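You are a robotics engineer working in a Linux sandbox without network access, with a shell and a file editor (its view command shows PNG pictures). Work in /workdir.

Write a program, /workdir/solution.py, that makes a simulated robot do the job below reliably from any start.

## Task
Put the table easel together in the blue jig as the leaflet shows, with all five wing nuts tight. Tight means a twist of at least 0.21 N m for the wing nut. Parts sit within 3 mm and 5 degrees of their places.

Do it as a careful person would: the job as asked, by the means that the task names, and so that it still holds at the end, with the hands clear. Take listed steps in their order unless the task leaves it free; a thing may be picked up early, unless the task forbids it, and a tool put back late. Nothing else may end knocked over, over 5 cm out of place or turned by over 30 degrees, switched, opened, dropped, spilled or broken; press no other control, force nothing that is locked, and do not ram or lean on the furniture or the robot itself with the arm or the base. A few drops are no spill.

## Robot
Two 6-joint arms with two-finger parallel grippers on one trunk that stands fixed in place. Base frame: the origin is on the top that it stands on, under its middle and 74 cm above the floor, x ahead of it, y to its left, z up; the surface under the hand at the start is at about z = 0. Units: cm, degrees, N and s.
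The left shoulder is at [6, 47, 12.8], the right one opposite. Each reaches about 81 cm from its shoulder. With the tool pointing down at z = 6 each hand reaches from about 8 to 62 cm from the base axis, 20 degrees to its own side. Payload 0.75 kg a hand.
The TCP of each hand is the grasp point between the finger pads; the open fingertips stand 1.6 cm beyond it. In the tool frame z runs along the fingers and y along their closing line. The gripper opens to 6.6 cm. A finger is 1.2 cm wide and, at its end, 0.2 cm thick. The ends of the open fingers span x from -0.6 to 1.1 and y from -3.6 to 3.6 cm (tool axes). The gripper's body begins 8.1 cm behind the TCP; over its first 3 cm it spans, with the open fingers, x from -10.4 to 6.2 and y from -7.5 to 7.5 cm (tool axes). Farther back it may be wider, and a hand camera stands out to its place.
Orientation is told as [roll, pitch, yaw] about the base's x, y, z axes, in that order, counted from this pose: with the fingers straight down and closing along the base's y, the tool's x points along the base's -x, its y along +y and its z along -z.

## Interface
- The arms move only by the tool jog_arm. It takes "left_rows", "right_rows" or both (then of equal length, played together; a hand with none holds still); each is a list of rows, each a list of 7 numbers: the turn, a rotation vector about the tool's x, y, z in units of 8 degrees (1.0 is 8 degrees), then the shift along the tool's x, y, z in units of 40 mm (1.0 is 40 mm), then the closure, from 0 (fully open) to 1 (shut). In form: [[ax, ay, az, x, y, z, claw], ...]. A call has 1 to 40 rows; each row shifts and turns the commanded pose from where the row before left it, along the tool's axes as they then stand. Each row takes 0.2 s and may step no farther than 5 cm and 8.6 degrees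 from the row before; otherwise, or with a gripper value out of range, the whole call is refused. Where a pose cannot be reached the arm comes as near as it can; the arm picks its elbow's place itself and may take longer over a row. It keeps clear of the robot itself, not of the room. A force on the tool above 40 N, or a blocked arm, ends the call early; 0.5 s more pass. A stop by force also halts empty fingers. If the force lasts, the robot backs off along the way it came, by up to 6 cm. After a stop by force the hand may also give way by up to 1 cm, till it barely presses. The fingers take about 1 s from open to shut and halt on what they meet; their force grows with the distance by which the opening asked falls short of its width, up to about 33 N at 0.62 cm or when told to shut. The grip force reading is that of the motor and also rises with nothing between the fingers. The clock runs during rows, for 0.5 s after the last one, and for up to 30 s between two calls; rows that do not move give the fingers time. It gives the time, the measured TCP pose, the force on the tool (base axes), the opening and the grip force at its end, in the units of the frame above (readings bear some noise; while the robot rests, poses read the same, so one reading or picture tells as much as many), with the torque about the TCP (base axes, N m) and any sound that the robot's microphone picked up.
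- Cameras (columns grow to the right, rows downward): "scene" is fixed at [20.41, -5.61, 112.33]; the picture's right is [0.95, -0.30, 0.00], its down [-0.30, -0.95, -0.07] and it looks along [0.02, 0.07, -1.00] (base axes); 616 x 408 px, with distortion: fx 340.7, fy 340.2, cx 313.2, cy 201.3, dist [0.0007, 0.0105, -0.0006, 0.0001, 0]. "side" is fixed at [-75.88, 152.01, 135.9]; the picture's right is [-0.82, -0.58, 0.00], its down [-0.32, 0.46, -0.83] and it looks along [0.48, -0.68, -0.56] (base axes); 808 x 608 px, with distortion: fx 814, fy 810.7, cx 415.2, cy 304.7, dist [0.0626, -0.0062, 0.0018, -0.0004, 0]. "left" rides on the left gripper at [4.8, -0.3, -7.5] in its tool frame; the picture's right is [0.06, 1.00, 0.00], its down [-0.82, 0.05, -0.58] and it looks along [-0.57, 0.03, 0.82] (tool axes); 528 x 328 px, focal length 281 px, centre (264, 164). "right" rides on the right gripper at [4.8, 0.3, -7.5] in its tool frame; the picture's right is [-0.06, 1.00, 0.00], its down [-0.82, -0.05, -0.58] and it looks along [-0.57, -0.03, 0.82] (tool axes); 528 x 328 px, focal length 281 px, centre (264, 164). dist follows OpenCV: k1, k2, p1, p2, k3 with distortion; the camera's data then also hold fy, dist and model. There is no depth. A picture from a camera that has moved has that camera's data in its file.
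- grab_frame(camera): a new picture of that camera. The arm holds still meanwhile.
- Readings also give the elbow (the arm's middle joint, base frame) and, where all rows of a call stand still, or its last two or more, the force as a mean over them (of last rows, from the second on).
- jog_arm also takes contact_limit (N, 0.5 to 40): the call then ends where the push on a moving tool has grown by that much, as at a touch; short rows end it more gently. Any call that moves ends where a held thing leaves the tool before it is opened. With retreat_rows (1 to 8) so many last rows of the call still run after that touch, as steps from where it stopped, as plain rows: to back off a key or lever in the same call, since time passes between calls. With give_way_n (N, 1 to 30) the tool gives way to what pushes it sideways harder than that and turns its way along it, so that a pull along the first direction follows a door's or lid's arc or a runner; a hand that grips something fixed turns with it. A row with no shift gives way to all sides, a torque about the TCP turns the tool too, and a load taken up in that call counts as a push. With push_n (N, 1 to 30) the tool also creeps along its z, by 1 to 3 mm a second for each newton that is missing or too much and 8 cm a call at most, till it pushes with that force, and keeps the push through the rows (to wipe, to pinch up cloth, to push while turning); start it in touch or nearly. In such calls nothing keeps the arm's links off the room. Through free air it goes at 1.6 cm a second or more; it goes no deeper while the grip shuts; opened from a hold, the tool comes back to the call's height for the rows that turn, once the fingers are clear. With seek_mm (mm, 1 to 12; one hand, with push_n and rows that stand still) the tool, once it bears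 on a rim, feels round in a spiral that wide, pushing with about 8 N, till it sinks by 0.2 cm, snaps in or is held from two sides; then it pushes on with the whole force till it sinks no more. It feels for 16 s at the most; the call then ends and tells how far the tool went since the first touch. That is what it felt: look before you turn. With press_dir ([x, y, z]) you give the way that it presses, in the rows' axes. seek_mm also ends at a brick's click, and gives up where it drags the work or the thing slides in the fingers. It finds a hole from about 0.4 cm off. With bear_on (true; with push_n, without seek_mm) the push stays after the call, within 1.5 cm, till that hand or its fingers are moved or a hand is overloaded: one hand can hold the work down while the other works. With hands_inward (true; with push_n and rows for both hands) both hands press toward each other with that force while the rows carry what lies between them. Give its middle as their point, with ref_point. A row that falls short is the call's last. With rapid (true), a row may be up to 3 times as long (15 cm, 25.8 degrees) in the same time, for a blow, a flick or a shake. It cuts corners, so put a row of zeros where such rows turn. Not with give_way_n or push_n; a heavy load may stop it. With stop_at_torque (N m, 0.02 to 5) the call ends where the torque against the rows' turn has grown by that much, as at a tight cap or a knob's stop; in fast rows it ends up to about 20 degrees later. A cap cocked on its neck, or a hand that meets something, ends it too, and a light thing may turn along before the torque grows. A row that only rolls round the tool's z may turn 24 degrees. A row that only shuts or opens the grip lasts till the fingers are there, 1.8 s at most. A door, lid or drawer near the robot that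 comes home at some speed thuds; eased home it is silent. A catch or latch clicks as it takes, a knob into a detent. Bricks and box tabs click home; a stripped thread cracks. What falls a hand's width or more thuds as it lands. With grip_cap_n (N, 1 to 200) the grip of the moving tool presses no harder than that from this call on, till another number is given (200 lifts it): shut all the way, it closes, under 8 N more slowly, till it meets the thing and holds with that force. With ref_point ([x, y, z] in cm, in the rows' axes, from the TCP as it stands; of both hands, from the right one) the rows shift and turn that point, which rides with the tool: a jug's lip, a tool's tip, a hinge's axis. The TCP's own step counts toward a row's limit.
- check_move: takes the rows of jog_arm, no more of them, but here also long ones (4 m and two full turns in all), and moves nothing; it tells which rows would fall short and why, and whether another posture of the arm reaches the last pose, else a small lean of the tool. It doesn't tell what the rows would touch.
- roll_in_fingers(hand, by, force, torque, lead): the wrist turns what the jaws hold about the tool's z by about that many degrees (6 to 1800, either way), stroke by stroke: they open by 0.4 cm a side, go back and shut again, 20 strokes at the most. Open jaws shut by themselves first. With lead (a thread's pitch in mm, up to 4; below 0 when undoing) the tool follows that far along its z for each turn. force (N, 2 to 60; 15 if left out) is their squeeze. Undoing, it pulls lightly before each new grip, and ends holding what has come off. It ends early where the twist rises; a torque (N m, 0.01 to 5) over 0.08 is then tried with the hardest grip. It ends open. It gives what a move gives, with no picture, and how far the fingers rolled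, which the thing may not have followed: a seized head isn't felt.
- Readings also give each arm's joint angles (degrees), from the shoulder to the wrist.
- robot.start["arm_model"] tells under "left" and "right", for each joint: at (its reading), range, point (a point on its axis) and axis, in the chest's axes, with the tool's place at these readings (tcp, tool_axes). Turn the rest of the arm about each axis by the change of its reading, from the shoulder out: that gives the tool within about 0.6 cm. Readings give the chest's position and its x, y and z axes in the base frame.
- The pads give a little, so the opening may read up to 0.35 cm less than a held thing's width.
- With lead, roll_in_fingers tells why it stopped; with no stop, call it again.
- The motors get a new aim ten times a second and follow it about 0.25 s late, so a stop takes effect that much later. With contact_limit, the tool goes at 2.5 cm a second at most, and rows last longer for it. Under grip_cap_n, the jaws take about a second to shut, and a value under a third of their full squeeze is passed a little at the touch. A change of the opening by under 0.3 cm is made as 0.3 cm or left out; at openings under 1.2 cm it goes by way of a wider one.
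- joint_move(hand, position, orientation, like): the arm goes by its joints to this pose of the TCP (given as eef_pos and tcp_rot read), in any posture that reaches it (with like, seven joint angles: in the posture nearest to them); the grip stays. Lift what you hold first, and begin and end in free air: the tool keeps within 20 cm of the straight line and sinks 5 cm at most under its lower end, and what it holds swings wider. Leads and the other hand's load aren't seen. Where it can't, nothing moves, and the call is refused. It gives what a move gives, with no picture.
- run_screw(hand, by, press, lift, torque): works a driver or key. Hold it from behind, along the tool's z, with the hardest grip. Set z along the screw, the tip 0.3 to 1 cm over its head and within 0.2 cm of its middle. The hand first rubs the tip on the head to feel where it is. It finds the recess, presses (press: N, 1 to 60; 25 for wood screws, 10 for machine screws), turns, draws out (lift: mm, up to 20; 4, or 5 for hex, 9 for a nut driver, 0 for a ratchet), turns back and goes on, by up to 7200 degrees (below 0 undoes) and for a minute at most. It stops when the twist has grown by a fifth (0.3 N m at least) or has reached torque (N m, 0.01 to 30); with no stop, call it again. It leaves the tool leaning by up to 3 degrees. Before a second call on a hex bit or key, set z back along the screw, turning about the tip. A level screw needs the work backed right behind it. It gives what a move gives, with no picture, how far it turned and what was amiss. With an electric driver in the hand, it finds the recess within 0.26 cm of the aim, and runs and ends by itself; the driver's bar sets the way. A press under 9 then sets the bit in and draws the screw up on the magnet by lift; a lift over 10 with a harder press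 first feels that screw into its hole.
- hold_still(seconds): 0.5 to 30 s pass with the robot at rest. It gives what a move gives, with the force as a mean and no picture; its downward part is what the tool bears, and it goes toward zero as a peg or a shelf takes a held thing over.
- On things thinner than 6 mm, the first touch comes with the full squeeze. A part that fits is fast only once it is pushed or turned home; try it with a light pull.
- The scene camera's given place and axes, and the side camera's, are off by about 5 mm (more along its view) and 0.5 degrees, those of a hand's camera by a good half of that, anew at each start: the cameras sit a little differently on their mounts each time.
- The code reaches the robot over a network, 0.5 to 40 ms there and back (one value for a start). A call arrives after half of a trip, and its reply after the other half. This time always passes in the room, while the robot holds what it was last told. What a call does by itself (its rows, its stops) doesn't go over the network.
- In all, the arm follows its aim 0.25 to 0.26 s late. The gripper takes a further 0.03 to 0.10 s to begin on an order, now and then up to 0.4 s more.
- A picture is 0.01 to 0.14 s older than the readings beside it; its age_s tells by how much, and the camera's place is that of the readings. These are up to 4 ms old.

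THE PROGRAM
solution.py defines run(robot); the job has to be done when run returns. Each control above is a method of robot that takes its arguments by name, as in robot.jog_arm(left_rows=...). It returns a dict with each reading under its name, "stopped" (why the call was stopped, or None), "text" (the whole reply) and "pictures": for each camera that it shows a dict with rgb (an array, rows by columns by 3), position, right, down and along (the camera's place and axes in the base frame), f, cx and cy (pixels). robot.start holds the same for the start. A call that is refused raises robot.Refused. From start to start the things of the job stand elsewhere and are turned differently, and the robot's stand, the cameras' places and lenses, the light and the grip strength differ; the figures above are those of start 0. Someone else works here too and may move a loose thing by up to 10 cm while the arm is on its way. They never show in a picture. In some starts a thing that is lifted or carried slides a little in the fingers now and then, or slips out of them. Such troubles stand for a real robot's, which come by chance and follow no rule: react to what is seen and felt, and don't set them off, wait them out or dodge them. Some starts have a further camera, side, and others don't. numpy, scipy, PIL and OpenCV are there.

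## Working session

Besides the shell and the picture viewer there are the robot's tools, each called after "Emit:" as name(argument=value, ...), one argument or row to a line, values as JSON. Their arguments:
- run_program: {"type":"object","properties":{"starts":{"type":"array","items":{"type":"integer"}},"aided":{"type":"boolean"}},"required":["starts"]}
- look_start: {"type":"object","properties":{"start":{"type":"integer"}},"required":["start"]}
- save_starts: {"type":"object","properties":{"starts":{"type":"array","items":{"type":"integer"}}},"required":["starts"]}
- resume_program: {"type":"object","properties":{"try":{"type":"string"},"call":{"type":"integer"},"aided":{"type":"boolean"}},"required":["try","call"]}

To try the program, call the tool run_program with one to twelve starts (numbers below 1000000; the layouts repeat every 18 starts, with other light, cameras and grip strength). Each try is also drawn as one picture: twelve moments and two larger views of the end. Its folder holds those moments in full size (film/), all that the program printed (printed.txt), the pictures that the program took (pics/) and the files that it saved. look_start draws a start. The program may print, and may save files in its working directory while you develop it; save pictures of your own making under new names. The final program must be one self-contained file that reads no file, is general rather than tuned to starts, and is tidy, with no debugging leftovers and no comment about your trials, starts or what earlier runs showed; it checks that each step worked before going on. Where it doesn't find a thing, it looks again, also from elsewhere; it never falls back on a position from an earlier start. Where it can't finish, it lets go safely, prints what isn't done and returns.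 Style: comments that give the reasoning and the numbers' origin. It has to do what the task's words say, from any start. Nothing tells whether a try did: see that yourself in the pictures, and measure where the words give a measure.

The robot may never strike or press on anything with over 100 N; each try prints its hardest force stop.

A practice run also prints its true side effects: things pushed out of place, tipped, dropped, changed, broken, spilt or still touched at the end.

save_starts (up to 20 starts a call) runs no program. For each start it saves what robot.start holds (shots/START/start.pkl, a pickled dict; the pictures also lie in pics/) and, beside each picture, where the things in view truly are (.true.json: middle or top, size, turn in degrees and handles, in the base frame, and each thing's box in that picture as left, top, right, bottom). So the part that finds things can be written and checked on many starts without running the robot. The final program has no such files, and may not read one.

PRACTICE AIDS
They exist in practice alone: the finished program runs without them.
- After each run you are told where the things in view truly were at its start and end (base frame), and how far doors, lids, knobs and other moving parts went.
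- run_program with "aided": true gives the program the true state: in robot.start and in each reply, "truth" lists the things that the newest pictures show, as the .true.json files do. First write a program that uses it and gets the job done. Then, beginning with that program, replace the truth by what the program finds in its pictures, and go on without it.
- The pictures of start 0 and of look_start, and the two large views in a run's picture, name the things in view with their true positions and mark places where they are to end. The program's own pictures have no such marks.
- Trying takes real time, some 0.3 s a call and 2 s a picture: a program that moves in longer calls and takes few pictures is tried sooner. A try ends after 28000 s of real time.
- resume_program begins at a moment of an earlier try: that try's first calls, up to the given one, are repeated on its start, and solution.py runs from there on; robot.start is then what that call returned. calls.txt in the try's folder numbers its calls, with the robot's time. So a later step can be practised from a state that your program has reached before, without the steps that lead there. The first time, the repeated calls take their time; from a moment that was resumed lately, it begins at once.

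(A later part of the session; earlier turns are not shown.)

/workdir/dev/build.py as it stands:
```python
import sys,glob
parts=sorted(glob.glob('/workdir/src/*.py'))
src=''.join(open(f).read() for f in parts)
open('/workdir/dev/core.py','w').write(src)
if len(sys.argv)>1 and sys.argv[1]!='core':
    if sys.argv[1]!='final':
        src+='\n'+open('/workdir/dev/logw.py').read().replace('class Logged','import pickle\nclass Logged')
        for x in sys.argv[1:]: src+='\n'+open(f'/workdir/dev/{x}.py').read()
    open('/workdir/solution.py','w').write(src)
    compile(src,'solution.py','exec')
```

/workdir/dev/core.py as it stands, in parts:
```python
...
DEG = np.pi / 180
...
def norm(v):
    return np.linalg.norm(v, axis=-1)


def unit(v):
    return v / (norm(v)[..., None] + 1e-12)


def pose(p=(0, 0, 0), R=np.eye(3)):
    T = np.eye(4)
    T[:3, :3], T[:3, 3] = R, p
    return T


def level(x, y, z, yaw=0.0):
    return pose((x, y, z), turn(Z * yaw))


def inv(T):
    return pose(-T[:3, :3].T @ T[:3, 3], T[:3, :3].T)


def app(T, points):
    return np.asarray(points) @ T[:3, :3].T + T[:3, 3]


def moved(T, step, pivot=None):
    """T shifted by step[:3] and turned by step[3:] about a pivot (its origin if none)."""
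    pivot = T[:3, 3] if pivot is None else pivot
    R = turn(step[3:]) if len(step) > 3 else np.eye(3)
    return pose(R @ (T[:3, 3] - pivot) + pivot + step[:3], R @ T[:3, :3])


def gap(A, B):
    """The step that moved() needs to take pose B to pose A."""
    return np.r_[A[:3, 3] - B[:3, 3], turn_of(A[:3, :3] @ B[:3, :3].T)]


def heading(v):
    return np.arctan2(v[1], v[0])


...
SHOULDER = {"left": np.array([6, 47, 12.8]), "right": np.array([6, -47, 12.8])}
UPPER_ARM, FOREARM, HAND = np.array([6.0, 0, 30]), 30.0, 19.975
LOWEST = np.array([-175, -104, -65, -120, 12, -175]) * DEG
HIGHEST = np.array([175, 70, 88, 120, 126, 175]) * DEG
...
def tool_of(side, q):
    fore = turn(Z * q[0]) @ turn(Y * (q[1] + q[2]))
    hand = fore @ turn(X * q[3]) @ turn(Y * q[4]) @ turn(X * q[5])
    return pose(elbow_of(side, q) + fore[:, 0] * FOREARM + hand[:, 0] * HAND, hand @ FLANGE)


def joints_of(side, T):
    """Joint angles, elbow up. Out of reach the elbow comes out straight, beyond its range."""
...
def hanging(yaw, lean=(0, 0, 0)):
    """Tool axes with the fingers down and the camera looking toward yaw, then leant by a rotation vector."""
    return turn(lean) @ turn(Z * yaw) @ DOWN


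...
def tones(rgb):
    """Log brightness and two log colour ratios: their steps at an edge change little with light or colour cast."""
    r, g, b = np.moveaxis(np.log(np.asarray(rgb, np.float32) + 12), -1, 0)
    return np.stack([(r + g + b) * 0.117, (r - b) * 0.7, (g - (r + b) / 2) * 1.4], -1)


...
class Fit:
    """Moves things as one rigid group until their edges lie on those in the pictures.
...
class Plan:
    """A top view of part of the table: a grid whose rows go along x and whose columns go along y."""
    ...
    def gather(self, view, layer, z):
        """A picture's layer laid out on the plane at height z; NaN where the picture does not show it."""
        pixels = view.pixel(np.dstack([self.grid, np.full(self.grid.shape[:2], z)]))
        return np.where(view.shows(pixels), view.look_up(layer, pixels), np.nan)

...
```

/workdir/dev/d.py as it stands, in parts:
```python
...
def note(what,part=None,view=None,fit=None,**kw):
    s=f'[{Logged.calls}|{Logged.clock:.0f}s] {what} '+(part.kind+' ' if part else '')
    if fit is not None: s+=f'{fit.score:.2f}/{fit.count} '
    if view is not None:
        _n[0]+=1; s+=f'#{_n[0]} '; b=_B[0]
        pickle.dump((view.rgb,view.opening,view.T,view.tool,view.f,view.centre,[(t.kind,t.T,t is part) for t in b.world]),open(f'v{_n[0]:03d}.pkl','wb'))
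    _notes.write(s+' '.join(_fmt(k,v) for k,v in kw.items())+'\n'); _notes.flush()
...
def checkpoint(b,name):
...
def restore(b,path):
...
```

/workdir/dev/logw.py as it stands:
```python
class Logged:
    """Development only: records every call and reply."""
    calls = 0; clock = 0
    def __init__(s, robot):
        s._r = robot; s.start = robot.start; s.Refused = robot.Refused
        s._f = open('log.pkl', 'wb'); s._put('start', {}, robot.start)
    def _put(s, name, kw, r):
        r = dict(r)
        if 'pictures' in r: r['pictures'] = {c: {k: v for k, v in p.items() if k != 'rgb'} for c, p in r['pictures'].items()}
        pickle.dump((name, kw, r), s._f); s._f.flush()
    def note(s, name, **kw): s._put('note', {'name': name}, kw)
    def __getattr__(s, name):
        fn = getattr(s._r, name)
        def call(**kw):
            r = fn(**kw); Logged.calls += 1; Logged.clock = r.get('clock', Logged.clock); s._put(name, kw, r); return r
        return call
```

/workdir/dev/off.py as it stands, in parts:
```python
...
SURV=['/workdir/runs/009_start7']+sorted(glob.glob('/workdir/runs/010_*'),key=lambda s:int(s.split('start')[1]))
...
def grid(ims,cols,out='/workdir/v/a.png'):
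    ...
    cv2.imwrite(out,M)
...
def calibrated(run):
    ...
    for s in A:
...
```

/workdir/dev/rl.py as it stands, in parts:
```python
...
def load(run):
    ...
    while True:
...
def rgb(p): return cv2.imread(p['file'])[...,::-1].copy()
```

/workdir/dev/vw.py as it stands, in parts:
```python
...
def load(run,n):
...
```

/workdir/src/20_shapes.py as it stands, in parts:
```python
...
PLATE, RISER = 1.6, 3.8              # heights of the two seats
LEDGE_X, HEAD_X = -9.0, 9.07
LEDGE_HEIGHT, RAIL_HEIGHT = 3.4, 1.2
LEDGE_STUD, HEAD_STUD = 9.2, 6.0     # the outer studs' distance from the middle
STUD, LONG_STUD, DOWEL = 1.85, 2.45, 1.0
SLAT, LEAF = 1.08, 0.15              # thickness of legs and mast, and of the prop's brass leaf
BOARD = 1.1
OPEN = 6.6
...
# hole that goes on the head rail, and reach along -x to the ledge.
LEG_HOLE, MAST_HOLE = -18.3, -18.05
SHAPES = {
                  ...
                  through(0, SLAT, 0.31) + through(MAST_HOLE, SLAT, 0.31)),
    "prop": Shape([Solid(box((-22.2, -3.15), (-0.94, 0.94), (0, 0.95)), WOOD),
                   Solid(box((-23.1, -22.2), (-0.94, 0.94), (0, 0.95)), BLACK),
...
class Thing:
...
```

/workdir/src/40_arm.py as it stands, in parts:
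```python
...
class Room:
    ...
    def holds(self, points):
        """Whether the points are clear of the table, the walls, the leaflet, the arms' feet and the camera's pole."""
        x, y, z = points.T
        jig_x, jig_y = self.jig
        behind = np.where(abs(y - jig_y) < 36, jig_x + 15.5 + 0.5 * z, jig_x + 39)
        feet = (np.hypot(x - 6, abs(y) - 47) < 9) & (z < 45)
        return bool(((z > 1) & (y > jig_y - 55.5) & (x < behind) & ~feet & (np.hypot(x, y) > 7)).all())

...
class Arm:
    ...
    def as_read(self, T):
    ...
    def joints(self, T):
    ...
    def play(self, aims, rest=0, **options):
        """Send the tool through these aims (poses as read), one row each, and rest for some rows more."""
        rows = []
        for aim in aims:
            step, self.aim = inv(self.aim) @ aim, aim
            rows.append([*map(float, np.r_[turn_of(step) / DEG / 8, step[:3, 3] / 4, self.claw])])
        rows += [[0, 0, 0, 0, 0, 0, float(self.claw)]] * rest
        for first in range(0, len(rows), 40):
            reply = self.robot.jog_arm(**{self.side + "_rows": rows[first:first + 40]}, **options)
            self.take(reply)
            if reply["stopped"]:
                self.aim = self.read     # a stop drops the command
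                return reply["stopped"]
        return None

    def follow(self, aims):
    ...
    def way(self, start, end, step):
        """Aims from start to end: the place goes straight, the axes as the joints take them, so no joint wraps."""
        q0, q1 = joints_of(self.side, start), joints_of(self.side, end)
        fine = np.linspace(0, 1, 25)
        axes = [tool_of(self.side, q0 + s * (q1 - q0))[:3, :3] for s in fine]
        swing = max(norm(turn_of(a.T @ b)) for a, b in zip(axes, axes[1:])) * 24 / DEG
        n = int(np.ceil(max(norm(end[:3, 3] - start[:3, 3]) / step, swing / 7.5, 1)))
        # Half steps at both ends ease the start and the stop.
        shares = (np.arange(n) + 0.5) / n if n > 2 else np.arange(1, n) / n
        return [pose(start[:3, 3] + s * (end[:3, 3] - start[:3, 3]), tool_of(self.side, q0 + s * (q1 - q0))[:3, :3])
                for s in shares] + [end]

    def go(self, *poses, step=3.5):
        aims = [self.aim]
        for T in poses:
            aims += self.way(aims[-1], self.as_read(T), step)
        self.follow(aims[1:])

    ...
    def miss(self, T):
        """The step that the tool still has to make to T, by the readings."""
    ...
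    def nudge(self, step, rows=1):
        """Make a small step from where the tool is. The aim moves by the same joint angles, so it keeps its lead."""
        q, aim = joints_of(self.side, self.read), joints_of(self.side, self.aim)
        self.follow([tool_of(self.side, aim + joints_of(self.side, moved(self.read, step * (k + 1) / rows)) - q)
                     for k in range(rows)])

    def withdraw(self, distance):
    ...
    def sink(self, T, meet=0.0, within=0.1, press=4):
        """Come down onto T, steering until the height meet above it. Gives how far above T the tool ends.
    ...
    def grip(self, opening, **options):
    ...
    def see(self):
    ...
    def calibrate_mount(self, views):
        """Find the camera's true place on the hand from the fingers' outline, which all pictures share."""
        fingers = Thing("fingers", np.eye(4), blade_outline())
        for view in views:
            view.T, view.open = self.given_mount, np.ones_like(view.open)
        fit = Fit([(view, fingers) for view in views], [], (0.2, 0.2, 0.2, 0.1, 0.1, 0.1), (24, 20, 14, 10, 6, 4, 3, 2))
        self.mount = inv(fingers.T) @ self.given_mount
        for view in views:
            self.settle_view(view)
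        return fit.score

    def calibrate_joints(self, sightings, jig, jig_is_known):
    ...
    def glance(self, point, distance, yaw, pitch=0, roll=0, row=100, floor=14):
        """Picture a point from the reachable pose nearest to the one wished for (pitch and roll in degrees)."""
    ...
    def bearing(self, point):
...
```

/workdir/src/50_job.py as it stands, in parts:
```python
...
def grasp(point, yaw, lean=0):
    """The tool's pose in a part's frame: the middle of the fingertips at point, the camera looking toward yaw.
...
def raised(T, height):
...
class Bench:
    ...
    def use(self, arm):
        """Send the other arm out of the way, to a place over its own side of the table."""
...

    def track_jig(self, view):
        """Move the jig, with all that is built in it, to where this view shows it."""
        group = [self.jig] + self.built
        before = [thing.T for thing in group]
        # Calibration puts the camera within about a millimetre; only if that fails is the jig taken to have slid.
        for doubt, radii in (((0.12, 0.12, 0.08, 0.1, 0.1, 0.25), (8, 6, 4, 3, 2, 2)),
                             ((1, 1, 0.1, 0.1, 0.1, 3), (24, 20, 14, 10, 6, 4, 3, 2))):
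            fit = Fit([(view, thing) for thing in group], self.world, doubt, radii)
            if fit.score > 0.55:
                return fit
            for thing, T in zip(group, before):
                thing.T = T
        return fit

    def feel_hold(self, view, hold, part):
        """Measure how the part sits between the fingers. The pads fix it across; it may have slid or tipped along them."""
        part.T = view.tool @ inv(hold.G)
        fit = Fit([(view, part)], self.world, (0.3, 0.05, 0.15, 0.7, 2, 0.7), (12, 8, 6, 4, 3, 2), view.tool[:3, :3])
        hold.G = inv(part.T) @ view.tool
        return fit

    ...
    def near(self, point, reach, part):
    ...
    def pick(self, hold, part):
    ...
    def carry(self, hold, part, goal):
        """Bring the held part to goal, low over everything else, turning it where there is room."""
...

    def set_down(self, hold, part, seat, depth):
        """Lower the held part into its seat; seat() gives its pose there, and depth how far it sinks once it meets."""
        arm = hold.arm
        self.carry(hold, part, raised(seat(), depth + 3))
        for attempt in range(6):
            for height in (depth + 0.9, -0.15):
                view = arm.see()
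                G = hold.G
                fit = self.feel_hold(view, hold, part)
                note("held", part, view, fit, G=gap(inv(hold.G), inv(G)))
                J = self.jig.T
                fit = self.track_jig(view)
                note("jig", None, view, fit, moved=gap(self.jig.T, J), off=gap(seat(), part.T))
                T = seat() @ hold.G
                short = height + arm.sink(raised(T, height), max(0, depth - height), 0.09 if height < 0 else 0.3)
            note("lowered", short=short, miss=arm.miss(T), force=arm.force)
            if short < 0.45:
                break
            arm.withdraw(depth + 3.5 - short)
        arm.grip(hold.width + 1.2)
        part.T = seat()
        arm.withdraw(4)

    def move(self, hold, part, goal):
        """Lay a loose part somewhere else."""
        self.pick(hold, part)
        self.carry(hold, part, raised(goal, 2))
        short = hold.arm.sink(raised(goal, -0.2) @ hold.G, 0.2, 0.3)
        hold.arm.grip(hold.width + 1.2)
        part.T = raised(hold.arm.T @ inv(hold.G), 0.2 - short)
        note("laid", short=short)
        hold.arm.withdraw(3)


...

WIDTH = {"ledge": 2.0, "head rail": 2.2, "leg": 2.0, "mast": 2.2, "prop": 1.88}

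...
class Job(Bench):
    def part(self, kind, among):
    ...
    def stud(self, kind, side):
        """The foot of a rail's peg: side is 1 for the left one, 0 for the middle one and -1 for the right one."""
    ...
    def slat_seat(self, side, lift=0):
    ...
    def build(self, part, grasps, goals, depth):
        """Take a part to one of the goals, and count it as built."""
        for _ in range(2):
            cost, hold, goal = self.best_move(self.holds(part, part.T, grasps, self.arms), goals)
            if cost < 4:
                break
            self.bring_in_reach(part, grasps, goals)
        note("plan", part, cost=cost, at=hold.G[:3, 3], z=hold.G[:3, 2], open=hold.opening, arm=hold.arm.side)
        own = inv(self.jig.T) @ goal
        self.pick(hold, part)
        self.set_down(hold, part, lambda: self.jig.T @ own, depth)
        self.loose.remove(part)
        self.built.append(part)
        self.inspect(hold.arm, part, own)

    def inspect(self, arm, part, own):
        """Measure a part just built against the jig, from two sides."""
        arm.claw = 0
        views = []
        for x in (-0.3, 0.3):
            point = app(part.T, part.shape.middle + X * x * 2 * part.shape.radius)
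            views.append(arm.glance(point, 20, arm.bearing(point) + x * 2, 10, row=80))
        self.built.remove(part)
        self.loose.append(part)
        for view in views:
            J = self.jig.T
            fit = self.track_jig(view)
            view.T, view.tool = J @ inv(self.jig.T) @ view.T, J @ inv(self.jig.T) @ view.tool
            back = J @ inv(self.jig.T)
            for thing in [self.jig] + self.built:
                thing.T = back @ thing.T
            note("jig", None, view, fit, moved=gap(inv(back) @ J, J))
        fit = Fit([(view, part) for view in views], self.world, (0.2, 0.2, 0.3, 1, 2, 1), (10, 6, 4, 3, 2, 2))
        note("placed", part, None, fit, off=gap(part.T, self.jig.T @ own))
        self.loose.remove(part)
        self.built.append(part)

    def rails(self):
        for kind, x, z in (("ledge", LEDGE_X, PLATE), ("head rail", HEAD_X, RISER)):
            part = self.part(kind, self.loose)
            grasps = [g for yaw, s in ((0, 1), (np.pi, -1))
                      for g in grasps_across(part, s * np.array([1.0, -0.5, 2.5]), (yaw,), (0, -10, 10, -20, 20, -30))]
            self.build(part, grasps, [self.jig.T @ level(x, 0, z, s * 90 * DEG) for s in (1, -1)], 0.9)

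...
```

View /workdir/v/a.png

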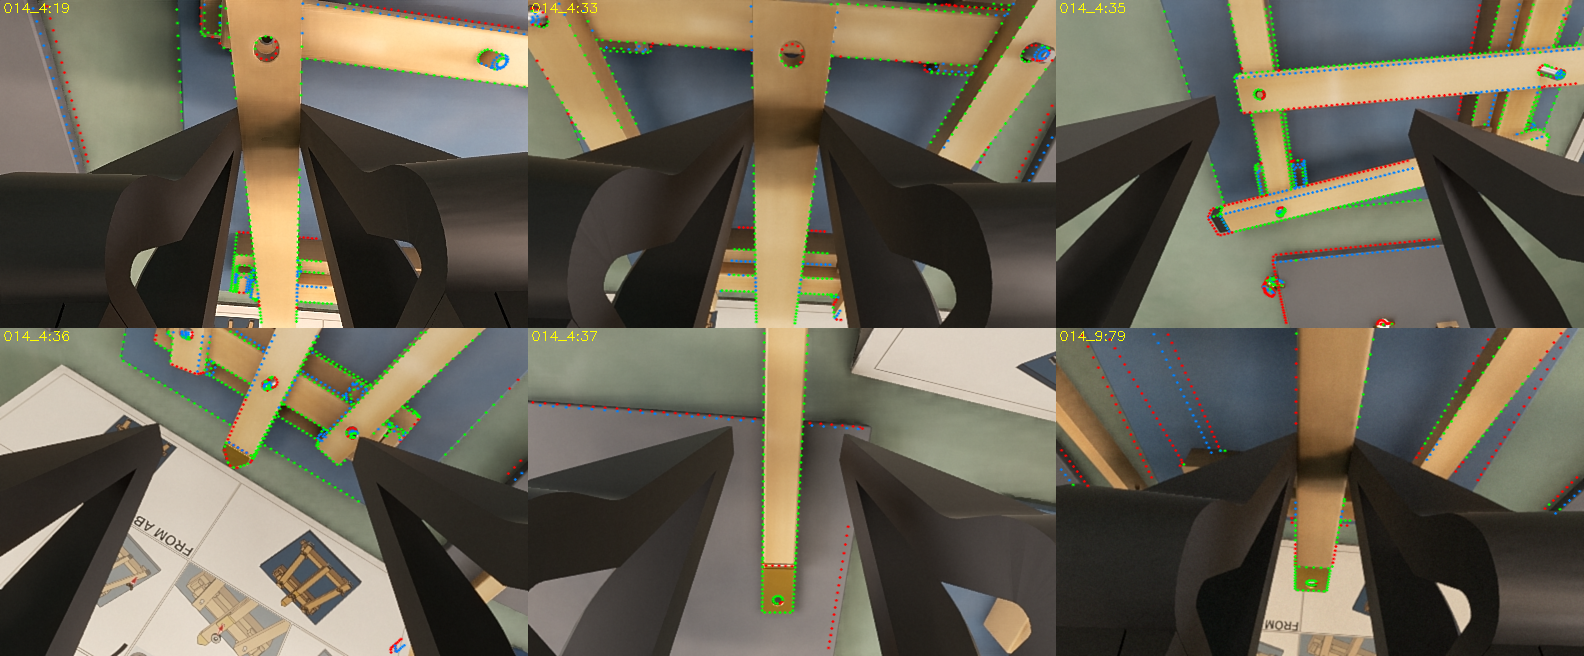

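```bash
cd /workdir && python - <<'E'
s=open('src/20_shapes.py').read()
s=s.replace("LEDGE_X, HEAD_X = -9.0, 9.07","LEDGE_X, HEAD_X = -9.0, 9.0").replace("= 1.85, 2.45, 1.0","= 1.9, 2.5, 1.0").replace("SLAT, LEAF = 1.08, 0.15 ","SLAT, LEAF = 1.1, 0.15  ").replace("= -18.3, -18.05","= -18.28, -18.0")
s=s.replace("(-0.94, 0.94), (0, 0.95)","(-0.9, 0.9), (0, 1.0)")
open('src/20_shapes.py','w').write(s)

s=open('src/40_arm.py').read()
s=s.replace('''            if reply["stopped"]:
                self.aim = self.read     # a stop drops the command
                return reply["stopped"]''','''            stopped = reply["stopped"] or ("out of reach" if "out of reach" in reply["text"] else None)
            if stopped:
                self.aim = self.read     # a stop drops the command
                return stopped''')
s=s.replace('''        return [pose(start[:3, 3] + s * (end[:3, 3] - start[:3, 3]), tool_of(self.side, q0 + s * (q1 - q0))[:3, :3])
                for s in shares] + [end]''','''        return [pose(start[:3, 3] + s * (end[:3, 3] - start[:3, 3]), tool_of(self.side, q0 + s * (q1 - q0))[:3, :3])
                for s in shares] + [end]

    def drawn_in(self, T):
        """The pose as read, brought level toward the shoulder as far as the elbow's limit asks for."""
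        wrist = T[:3, 3] - T[:3, 2] * HAND - SHOULDER[self.side]
        excess = norm(wrist[:2]) - np.sqrt(max(0, 59.9 ** 2 - wrist[2] ** 2))
        return moved(T, -unit(wrist * (1, 1, 0)) * max(0, excess))''')
s=s.replace("aims += self.way(aims[-1], self.as_read(T), step)","aims += map(self.drawn_in, self.way(aims[-1], self.drawn_in(self.as_read(T)), step))")
s=s.replace('''        self.follow([tool_of(self.side, aim + joints_of(self.side, moved(self.read, step * (k + 1) / rows)) - q)
                     for k in range(rows)])''','''        goals = [joints_of(self.side, moved(self.read, step * (k + 1) / rows)) for k in range(rows)]
        self.follow([tool_of(self.side, np.clip(aim + goal - q, LOWEST + DEG, HIGHEST - DEG)) for goal in goals])''')
open('src/40_arm.py','w').write(s)

s=open('src/50_job.py').read()
s=s.replace('"prop": 1.88','"prop": 1.8')
a=s.index('    def track_jig('); b=s.index('    def feel_hold')
s=s[:a]+'''    def sight_jig(self, view):
        """The rigid step that takes the jig, with all that is built in it, to where this view shows it.

        It is mostly this posture's share of the calibration error. A step too
        large for that means that the jig has slid, and its place is updated."""
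        group = [self.jig] + self.built
        for doubt, radii in (((0.15, 0.15, 0.1, 0.1, 0.1, 0.3), (8, 6, 4, 3, 2, 2)),
                             ((1, 1, 0.1, 0.1, 0.1, 3), (24, 20, 14, 10, 6, 4, 3, 2))):
            seen = [Thing(thing.kind, thing.T) for thing in group]
            fit = Fit([(view, thing) for thing in seen], seen + self.loose + self.boards, doubt, radii)
            if fit.score > 0.55:
                break
        note("jig", None, view, fit, moved=gap(seen[0].T, self.jig.T))
        if fit.score < 0.45:
            return np.eye(4)
        flat = level(*seen[0].T[:2, 3], 0, heading(seen[0].T[:3, 0]))
        if norm(app(flat, self.jig.shape.corners) - self.jig.corners).max() > 0.5:
            slide = flat @ inv(self.jig.T)
            for thing in group:
                thing.T = slide @ thing.T
        return seen[0].T @ inv(self.jig.T)

'''+s[b:]
a=s.index('    def set_down('); b=s.index('    def move(')
s=s[:a]+'''    def sighted(self, hold, part, seat):
        """The tool pose that puts the held part in its seat (a pose in the jig's frame), by a new picture of both."""
        view = hold.arm.see()
        G = hold.G
        fit = self.feel_hold(view, hold, part)
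        note("held", part, view, fit, G=gap(inv(hold.G), inv(G)))
        return self.sight_jig(view) @ self.jig.T @ seat @ hold.G

    def set_down(self, hold, part, seat, depth):
        """Lower the held part into its seat; depth is how far it sinks once it meets its studs or guides."""
        arm = hold.arm
        self.carry(hold, part, raised(self.jig.T @ seat, depth + 3))
        for attempt in range(6):
            arm.sink(raised(self.sighted(hold, part, seat), depth + 1), 0, 0.3)
            T = self.sighted(hold, part, seat)
            short = arm.sink(raised(T, -0.2), depth + 0.2, 0.09) - 0.2
            note("lowered", short=short, miss=arm.miss(T), force=arm.force)
            if short < max(0.45, depth - 1):
                break
            arm.withdraw(depth + 3.5 - short)
        arm.grip(hold.width + 1.2)
        part.T = self.jig.T @ seat
        arm.withdraw(4)

'''+s[b:]
s=s.replace("self.set_down(hold, part, lambda: self.jig.T @ own, depth)","self.set_down(hold, part, own, depth)")
s=s.replace('''        self.loose.remove(part)
        self.built.append(part)
        self.inspect(hold.arm, part, own)''','''        self.inspect(hold.arm, part, own)
        self.loose.remove(part)
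        self.built.append(part)''')
a=s.index('        self.built.remove(part)'); b=s.index('    def rails(')
s=s[:a]+'''        for view in views:
            view.T = inv(self.sight_jig(view)) @ view.T
        part.T = self.jig.T @ own
        fit = Fit([(view, part) for view in views], self.world, (0.2, 0.2, 0.3, 1, 2, 1), (10, 6, 4, 3, 2, 2))
        note("placed", part, views[0], fit, off=gap(part.T, self.jig.T @ own))
        part.T = self.jig.T @ own

'''+s[b:]
open('src/50_job.py','w').write(s)
s=open('dev/logw.py').read()
s=s.replace("Logged.clock = r.get('clock', Logged.clock);","Logged.clock = r.get('clock', Logged.clock); Logged.last = r;")
open('dev/logw.py','w').write(s)
E
cat >> dev/d.py <<'E'
def tr(name,near,r=3):
    for t in Logged.last.get('truth') or []:
        if t['name']==name and norm(np.array(t['centre'][:2])-near[:2])<r: return f"{t['centre']}y{t['yaw']}t{t['tilt']}".replace(' ','')
def nominal(b):
    for t in b.built:
        if t.kind in('ledge','head rail'):
            x,z=(LEDGE_X,PLATE) if t.kind=='ledge' else (HEAD_X,RISER); t.T=level(x,0,z,90*DEG)
    J=level(*b.jig.T[:2,3],0,heading(b.jig.T[:3,0])); old=b.jig.T; b.jig.T=J
    for t in b.built:
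        if t.kind in('ledge','head rail'): t.T=J@t.T
    for t in b.built:
        if t.kind in('leg','mast','prop'): t.T=b.slat_seat(int(np.sign(round(app(inv(J),t.T[:3,3])[1]/4))),SLAT*(t.kind=='prop'))
E
cat > dev/e3.py <<'E'
def main(b,robot):
    restore(b,'/workdir/runs/014_start11/ck_legs.pkl'); nominal(b)
    a=b.use(b.right); a.grip(OPEN)
    nut=[t for t in b.loose if t.kind=='nut' and t.T[2,2]>.9][0]
    vs=[a.glance(nut.middle,15,a.bearing(nut.middle)+s*DEG,5,row=70,floor=10) for s in (-40,50)]
    f=Fit([(v,nut) for v in vs],b.world,(.5,.5,.3,3,3,10),(20,14,10,6,4,3,2,2)); note('nut',nut,vs[1],f,p=nut.middle,tr=tr('wing nut',nut.middle))
    S=b.stud('ledge',-1); top=S+Z*STUD
    ways=b.holds(nut,nut.T,[(grasp((0,0,.15),y,0),1.36,0) for y in (0,np.pi)],[a])
    hold=ways[0][1]; G=hold.G
    b.pick(hold,nut)
    want=hanging(a.bearing(S)+150*DEG); goal=pose(top,want@hold.G[:3,:3].T); goal=level(*top,heading(goal[:3,0]))
    seat=inv(b.jig.T)@goal
    b.carry(hold,nut,raised(goal,3))
    a.sink(raised(b.sighted(hold,nut,seat),1),0,.3)
    T=b.sighted(hold,nut,seat); short=a.sink(raised(T,-.4),.4,.07)-.4
    v=a.see(); note('on',nut,v,short=short,miss=a.miss(T),F=a.force,tr=tr('wing nut',S),q=a.joints(a.T)/DEG)
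    checkpoint(b,'on')
    for k in range(7):
        c=app(a.aim@inv(hold.G),(0,0,0)); st=a.play([moved(a.aim,np.r_[0,0,-0.002*(i+1),0,0,-5*DEG*(i+1)],c) for i in range(8)],1)
        v=a.see(); note('turn',None,v,st=st,miss=a.miss(T)[:3],F=a.force,M=a.torque[2],tr=tr('wing nut',S))
    a.grip(4); v=a.see(); note('open',None,v,tr=tr('wing nut',S))
    checkpoint(b,'started')
E
python dev/build.py d e3; grep -n CHECK runs/014_start11/notes.txt; sed -n 286,290p runs/014_start11/calls.txt
```

```text
23:[133|171s] CHECKPOINT rails 
50:[288|349s] CHECKPOINT legs 
73:[406|477s] CHECKPOINT slats 
286 345.7 s grab_frame
287 349.1 s jog_arm
288 349.1 s grab_frame
289 351.9 s jog_arm
290 352.0 s grab_frame
```

Emit:
resume_program(
  try="014_start11",
  call=288,
  aided=true,
)

```text
start 11: the program crashed; ended at 349 s after 0 calls; force stops 0; side effects: none; picture: runs/015_start11/film.png
truly, at the start (base frame, cm): picture ledge middle [33.1, -23.4, 3.8], turned 1.0 degrees; head rail middle [36.3, -27.0, 3.0], turned 1.0 degrees; easel leg middle [31.9, 37.0, 1.7], turned -90.0 degrees; easel leg middle [31.9, 31.4, 1.7], turned -90.0 degrees; easel mast middle [32.1, 25.8, 1.7], turned -90.0 degrees; hinged prop middle [42.0, 20.2, 1.5], turned -90.0 degrees; thick washer middle [42.3, -37.2, 2.1], turned -89.0 degrees; wing nut middle [17.5, -35.7, 0.9], turned 86.0 degrees; wing nut middle [26.5, -37.6, 1.6], turned 159.0 degrees; wing nut middle [33.2, -37.1, 1.6], turned 129.0 degrees; wing nut middle [36.3, -41.9, 1.6], turned 68.0 degrees; wing nut middle [40.2, -31.5, 1.6], turned 85.0 degrees; easel jig middle [30.5, -1.6, 2.4], turned -90.0 degrees; prop leg middle [29.8, 20.2, 1.6], turned to 0.0 degrees (shut 0.0, open 30.0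); easel leaflet middle [60.5, -6.1, 13.3], turned -91.0 degrees; rail board middle [33.2, -31.4, 1.0], turned -89.0 degrees
truly, at the end (base frame, cm): picture ledge middle [21.5, -1.6, 4.3], turned 90.0 degrees; head rail middle [39.5, -1.6, 5.7], turned -90.0 degrees; easel leg middle [28.9, 6.3, 5.6], turned -100.0 degrees; easel leg middle [28.9, -9.4, 5.6], turned -80.0 degrees; easel mast middle [32.1, 25.8, 1.7], turned -90.0 degrees; hinged prop middle [42.0, 20.2, 1.5], turned -90.0 degrees; thick washer middle [42.3, -37.2, 2.1], turned -89.0 degrees; wing nut middle [17.5, -35.7, 0.9], turned 86.0 degrees; wing nut middle [26.5, -37.6, 1.6], turned 159.0 degrees; wing nut middle [33.2, -37.1, 1.6], turned 129.0 degrees; wing nut middle [36.3, -41.9, 1.6], turned 68.0 degrees; wing nut middle [40.2, -31.5, 1.6], turned 85.0 degrees; easel jig middle [30.5, -1.6, 2.4], turned -90.0 degrees; prop leg middle [29.8, 20.2, 1.6], turned to 0.0 degrees (shut 0.0, open 30.0); rail board middle [33.2, -31.4, 1.0], turned -89.0 degrees; leg board middle [32.0, 28.6, 0.6], turned -90.0 degrees
truly, parts that move: prop leg turns from 0 (shut) to 30 (open) degrees: 0 at the start, 0 to 0 on the way, 0 at the end
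Traceback (most recent call last):
  File "solution.py", line 1148, in run
    robot=Logged(robot); b=_B[0]=Job(robot); t0=time.time()
                                 ~~~^^^^^^^
  File "solution.py", line 788, in __init__
    self.right, self.left = self.arms = [Arm(robot, side, self.room) for side in ("right", "left")]
                                         ~~~^^^^^^^^^^^^^^^^^^^^^^^^
  File "solution.py", line 555, in __init__
    self.given_mount = self.mount = inv(self.read) @ View(robot.start["pictures"][side], self.opening).read
                                                          ~~~~~~~~~~~~~~~~~~~~~~~^^^^^^
KeyError: 'right'
```

```bash
cd /workdir && python - <<'E'
s=open('dev/d.py').read()
s=s.replace("    robot=Logged(robot); b=","""    if not {'left','right'}<=set(robot.start.get('pictures',{})): robot.start['pictures']=pickle.load(open('/workdir/shots/0/start.pkl','rb'))['pictures']
    robot=Logged(robot); b=""")
open('dev/d.py','w').write(s)
E
python dev/build.py d e3
```

```text
(no output)
```

Emit:
resume_program(
  try="014_start11",
  call=288,
  aided=true,
)

```text
start 11: the program ran to its end; ended at 359 s after 6 calls; force stops 0; side effects: none; picture: runs/016_start11/film.png
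truly, at the start (base frame, cm): picture ledge middle [33.1, -23.4, 3.8], turned 1.0 degrees; head rail middle [36.3, -27.0, 3.0], turned 1.0 degrees; easel leg middle [31.9, 37.0, 1.7], turned -90.0 degrees; easel leg middle [31.9, 31.4, 1.7], turned -90.0 degrees; easel mast middle [32.1, 25.8, 1.7], turned -90.0 degrees; hinged prop middle [42.0, 20.2, 1.5], turned -90.0 degrees; thick washer middle [42.3, -37.2, 2.1], turned -89.0 degrees; wing nut middle [17.5, -35.7, 0.9], turned 86.0 degrees; wing nut middle [26.5, -37.6, 1.6], turned 159.0 degrees; wing nut middle [33.2, -37.1, 1.6], turned 129.0 degrees; wing nut middle [36.3, -41.9, 1.6], turned 68.0 degrees; wing nut middle [40.2, -31.5, 1.6], turned 85.0 degrees; easel jig middle [30.5, -1.6, 2.4], turned -90.0 degrees; prop leg middle [29.8, 20.2, 1.6], turned to 0.0 degrees (shut 0.0, open 30.0); easel leaflet middle [60.5, -6.1, 13.3], turned -91.0 degrees; rail board middle [33.2, -31.4, 1.0], turned -89.0 degrees
truly, at the end (base frame, cm): picture ledge middle [21.5, -1.6, 4.3], turned 90.0 degrees; head rail middle [39.5, -1.6, 5.7], turned -90.0 degrees; easel leg middle [28.9, 6.3, 5.6], turned -100.0 degrees; easel leg middle [28.9, -9.4, 5.6], turned -80.0 degrees; easel mast middle [32.1, 25.8, 1.7], turned -90.0 degrees; hinged prop middle [42.0, 20.2, 1.5], turned -90.0 degrees; thick washer middle [42.3, -37.2, 2.1], turned -89.0 degrees; wing nut middle [16.6, -29.5, 0.9], turned 93.0 degrees; wing nut middle [26.5, -37.6, 1.6], turned 159.0 degrees; wing nut middle [33.2, -37.1, 1.6], turned 129.0 degrees; wing nut middle [36.3, -41.9, 1.6], turned 68.0 degrees; wing nut middle [40.2, -31.5, 1.6], turned 85.0 degrees; rail board middle [33.2, -31.4, 1.0], turned -89.0 degrees; leg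 board middle [32.0, 28.6, 0.6], turned -90.0 degrees; prop leg middle [29.8, 20.2, 1.6], turned to 0.0 degrees (shut 0.0, open 30.0); easel jig middle [30.5, -1.6, 2.4], turned -90.0 degrees
truly, parts that move: prop leg turns from 0 (shut) to 30 (open) degrees: 0 at the start, 0 to 0 on the way, 0 at the end
```

```bash
cd /workdir; cut -c1-190 runs/016_start11/notes.txt
```

```text
[6|359s] nut nut 0.34/134 #1 p=18.36,-35.71,0.87 tr=None
Traceback (most recent call last):
  File "solution.py", line 1150, in run
    try: main(b,robot)
         ~~~~^^^^^^^^^
  File "solution.py", line 1174, in main
    hold=ways[0][1]; G=hold.G
         ~~~~^^^
IndexError: list index out of range
[6|359s] end real=16.06
```

```bash
cd /workdir && sed -i 's/feet = (np.hypot(x - 6, abs(y) - 47) < 9)/feet = (np.hypot(x - 6, abs(y) - 47) < 8)/' src/40_arm.py && python - <<'E'
s=open('dev/e3.py').read()
s=s.replace("    vs=[a.glance","    a.glance(nut.middle,15,a.bearing(nut.middle),5,row=70,floor=10); nut.T=level(16.6,-29.5,0,93*DEG)\n    vs=[a.glance")
s=s.replace("for y in (0,np.pi)]","for y in (0,np.pi)]")
open('dev/e3.py','w').write(s)
E
python dev/build.py d e3
```

```text
(no output)
```

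Emit:
resume_program(
  try="014_start11",
  call=288,
  aided=true,
)

```text
start 11: the program ran to its end; ended at 428 s after 72 calls; force stops 1, the hardest at 51 N; side effects: easel ledge is still touched; picture: runs/017_start11/film.png
truly, at the start (base frame, cm): picture ledge middle [33.1, -23.4, 3.8], turned 1.0 degrees; head rail middle [36.3, -27.0, 3.0], turned 1.0 degrees; easel leg middle [31.9, 37.0, 1.7], turned -90.0 degrees; easel leg middle [31.9, 31.4, 1.7], turned -90.0 degrees; easel mast middle [32.1, 25.8, 1.7], turned -90.0 degrees; hinged prop middle [42.0, 20.2, 1.5], turned -90.0 degrees; thick washer middle [42.3, -37.2, 2.1], turned -89.0 degrees; wing nut middle [17.5, -35.7, 0.9], turned 86.0 degrees; wing nut middle [26.5, -37.6, 1.6], turned 159.0 degrees; wing nut middle [33.2, -37.1, 1.6], turned 129.0 degrees; wing nut middle [36.3, -41.9, 1.6], turned 68.0 degrees; wing nut middle [40.2, -31.5, 1.6], turned 85.0 degrees; easel jig middle [30.5, -1.6, 2.4], turned -90.0 degrees; prop leg middle [29.8, 20.2, 1.6], turned to 0.0 degrees (shut 0.0, open 30.0); easel leaflet middle [60.5, -6.1, 13.3], turned -91.0 degrees; rail board middle [33.2, -31.4, 1.0], turned -89.0 degrees
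truly, at the end (base frame, cm): picture ledge middle [20.7, -2.2, 4.3], turned 90.0 degrees; head rail middle [38.7, -2.1, 5.8], turned -90.0 degrees; easel leg middle [28.0, 5.7, 5.8], turned -100.0 degrees; easel leg middle [28.0, -10.0, 5.8], turned -80.0 degrees; easel mast middle [32.1, 25.8, 1.7], turned -90.0 degrees; hinged prop middle [42.0, 20.2, 1.5], turned -90.0 degrees; thick washer middle [42.3, -37.2, 2.1], turned -89.0 degrees; wing nut middle [17.5, -35.7, 0.9], turned 86.0 degrees; wing nut middle [26.5, -37.6, 1.6], turned 159.0 degrees; wing nut middle [33.2, -37.1, 1.6], turned 129.0 degrees; wing nut middle [36.3, -41.9, 1.6], turned 68.0 degrees; wing nut middle [40.2, -31.5, 1.6], turned 85.0 degrees; easel jig middle [29.9, -2.2, 2.4], turned -90.0 degrees; rail board middle [33.2, -31.4, 1.0], turned -89.0 degrees; leg board middle [32.0, 28.6, 0.6], turned -90.0 degrees; prop leg middle [29.8, 20.2, 1.6], turned to 0.0 degrees (shut 0.0, open 30.0)
truly, parts that move: prop leg turns from 0 (shut) to 30 (open) degrees: 0 at the start, 0 to 0 on the way, 0 at the end
```

```bash
cd /workdir && cut -c1-190 runs/017_start11/notes.txt
```

```text
[8|361s] nut nut 0.00/134 #1 p=16.60,-29.50,0.88 tr=None
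[10|364s] pick nut 0.00/63 #2 moved=0.00,0.00,0.00,0.00,0.00,0.00
[28|381s] gripped short=0.17 opening=2.40 miss=-0.19,-0.02,-0.21,-0.40,1.43,-0.34
[31|388s] held nut 0.36/14 #3 G=-0.13,0.02,-0.01,-0.00,0.05,0.07
[31|388s] jig 0.70/108 #4 moved=-0.10,0.13,0.06,-0.02,0.01,0.04
[42|397s] held nut 0.05/19 #5 G=0.21,-0.00,0.02,-0.00,-0.03,-0.01
[42|397s] jig 0.87/90 #6 moved=-0.07,0.12,0.05,-0.01,0.00,0.01
[56|410s] on nut #7 short=-0.31 miss=0.04,0.06,0.30,-0.51,-0.15,-0.14 F=1.70,2.70,10.20 tr=None q=66.04,11.58,13.21,75.09,3809.15,-8610.94
[56|410s] CHECKPOINT on 
[58|412s] turn #8 st=None miss=0.16,-0.32,0.28 F=-1.10,-4.30,6.80 M=0.07 tr=None
[60|414s] turn #9 st=None miss=-0.02,-0.60,0.28 F=0.00,-0.60,10.10 M=0.04 tr=None
[62|417s] turn #10 st=None miss=-0.37,-0.69,0.28 F=-0.40,-1.20,6.70 M=-0.03 tr=None
[64|419s] turn #11 st=None miss=-0.74,-0.56,0.27 F=1.60,-0.20,9.60 M=0.05 tr=None
[66|422s] turn #12 st=None miss=-1.04,-0.33,0.28 F=1.90,1.60,11.30 M=0.07 tr=None
[68|424s] turn #13 st=None miss=-1.07,-0.13,0.29 F=1.80,0.90,8.90 M=0.03 tr=None
[70|426s] turn #14 st=None miss=-0.77,0.05,0.69 F=5.90,8.20,5.60 M=0.04 tr=None
[72|428s] open #15 tr=None
[72|428s] CHECKPOINT started 
[72|428s] end real=137.13
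```

```bash
cd /workdir && cat > dev/t11.py <<'E'
from off import *
ims=[]
for run in (SURV[0],SURV[3],SURV[6]):
    A,V,W,jig=calibrated(run); P=Plan((0,-64),(72,60),0.25); vs=V['right'][7:]+V['left'][7:]
    G=np.array([np.dstack([P.gather(v,v.rgb[...,c].astype(np.float32),1.5) for c in (2,1,0)]) for v in vs]); n=np.isfinite(G[...,0]).sum(0)
    import warnings; warnings.simplefilter('ignore')
    ims.append(np.nan_to_num(np.nanmedian(G,0)).astype(np.uint8)[::-1,::-1])
    ims.append(cv2.applyColorMap((np.minimum(n,4)*60).astype(np.uint8),cv2.COLORMAP_VIRIDIS)[::-1,::-1])
    for s in V:
        T=np.concatenate([v.tones[v.open] for v in V[s][7:]]); print(run[-8:],s,np.percentile(T[:,1],[10,30,50,70]),np.percentile(T[:,2],[10,30,50,70,85,95]))
grid([ims[k] for k in (0,2,4,1,3,5)],3)
E
cd dev; python t11.py
```

```text
9_start7 left [-0.15  0.12  0.13  0.14] [-0.02  0.    0.07  0.13  0.14  0.15]
9_start7 right [-0.18  0.03  0.04  0.04] [-0.02 -0.    0.08  0.13  0.14  0.16]
_start60 left [-0.28  0.01  0.02  0.04] [-0.01  0.03  0.08  0.14  0.16  0.17]
_start60 right [-0.14  0.03  0.04  0.06] [-0.01  0.01  0.08  0.13  0.15  0.17]
start123 left [-0.21  0.06  0.08  0.1 ] [-0.01  0.02  0.1   0.14  0.15  0.17]
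start123 right [-0.07  0.06  0.07  0.08] [0.01 0.03 0.12 0.16 0.19 0.21]
```

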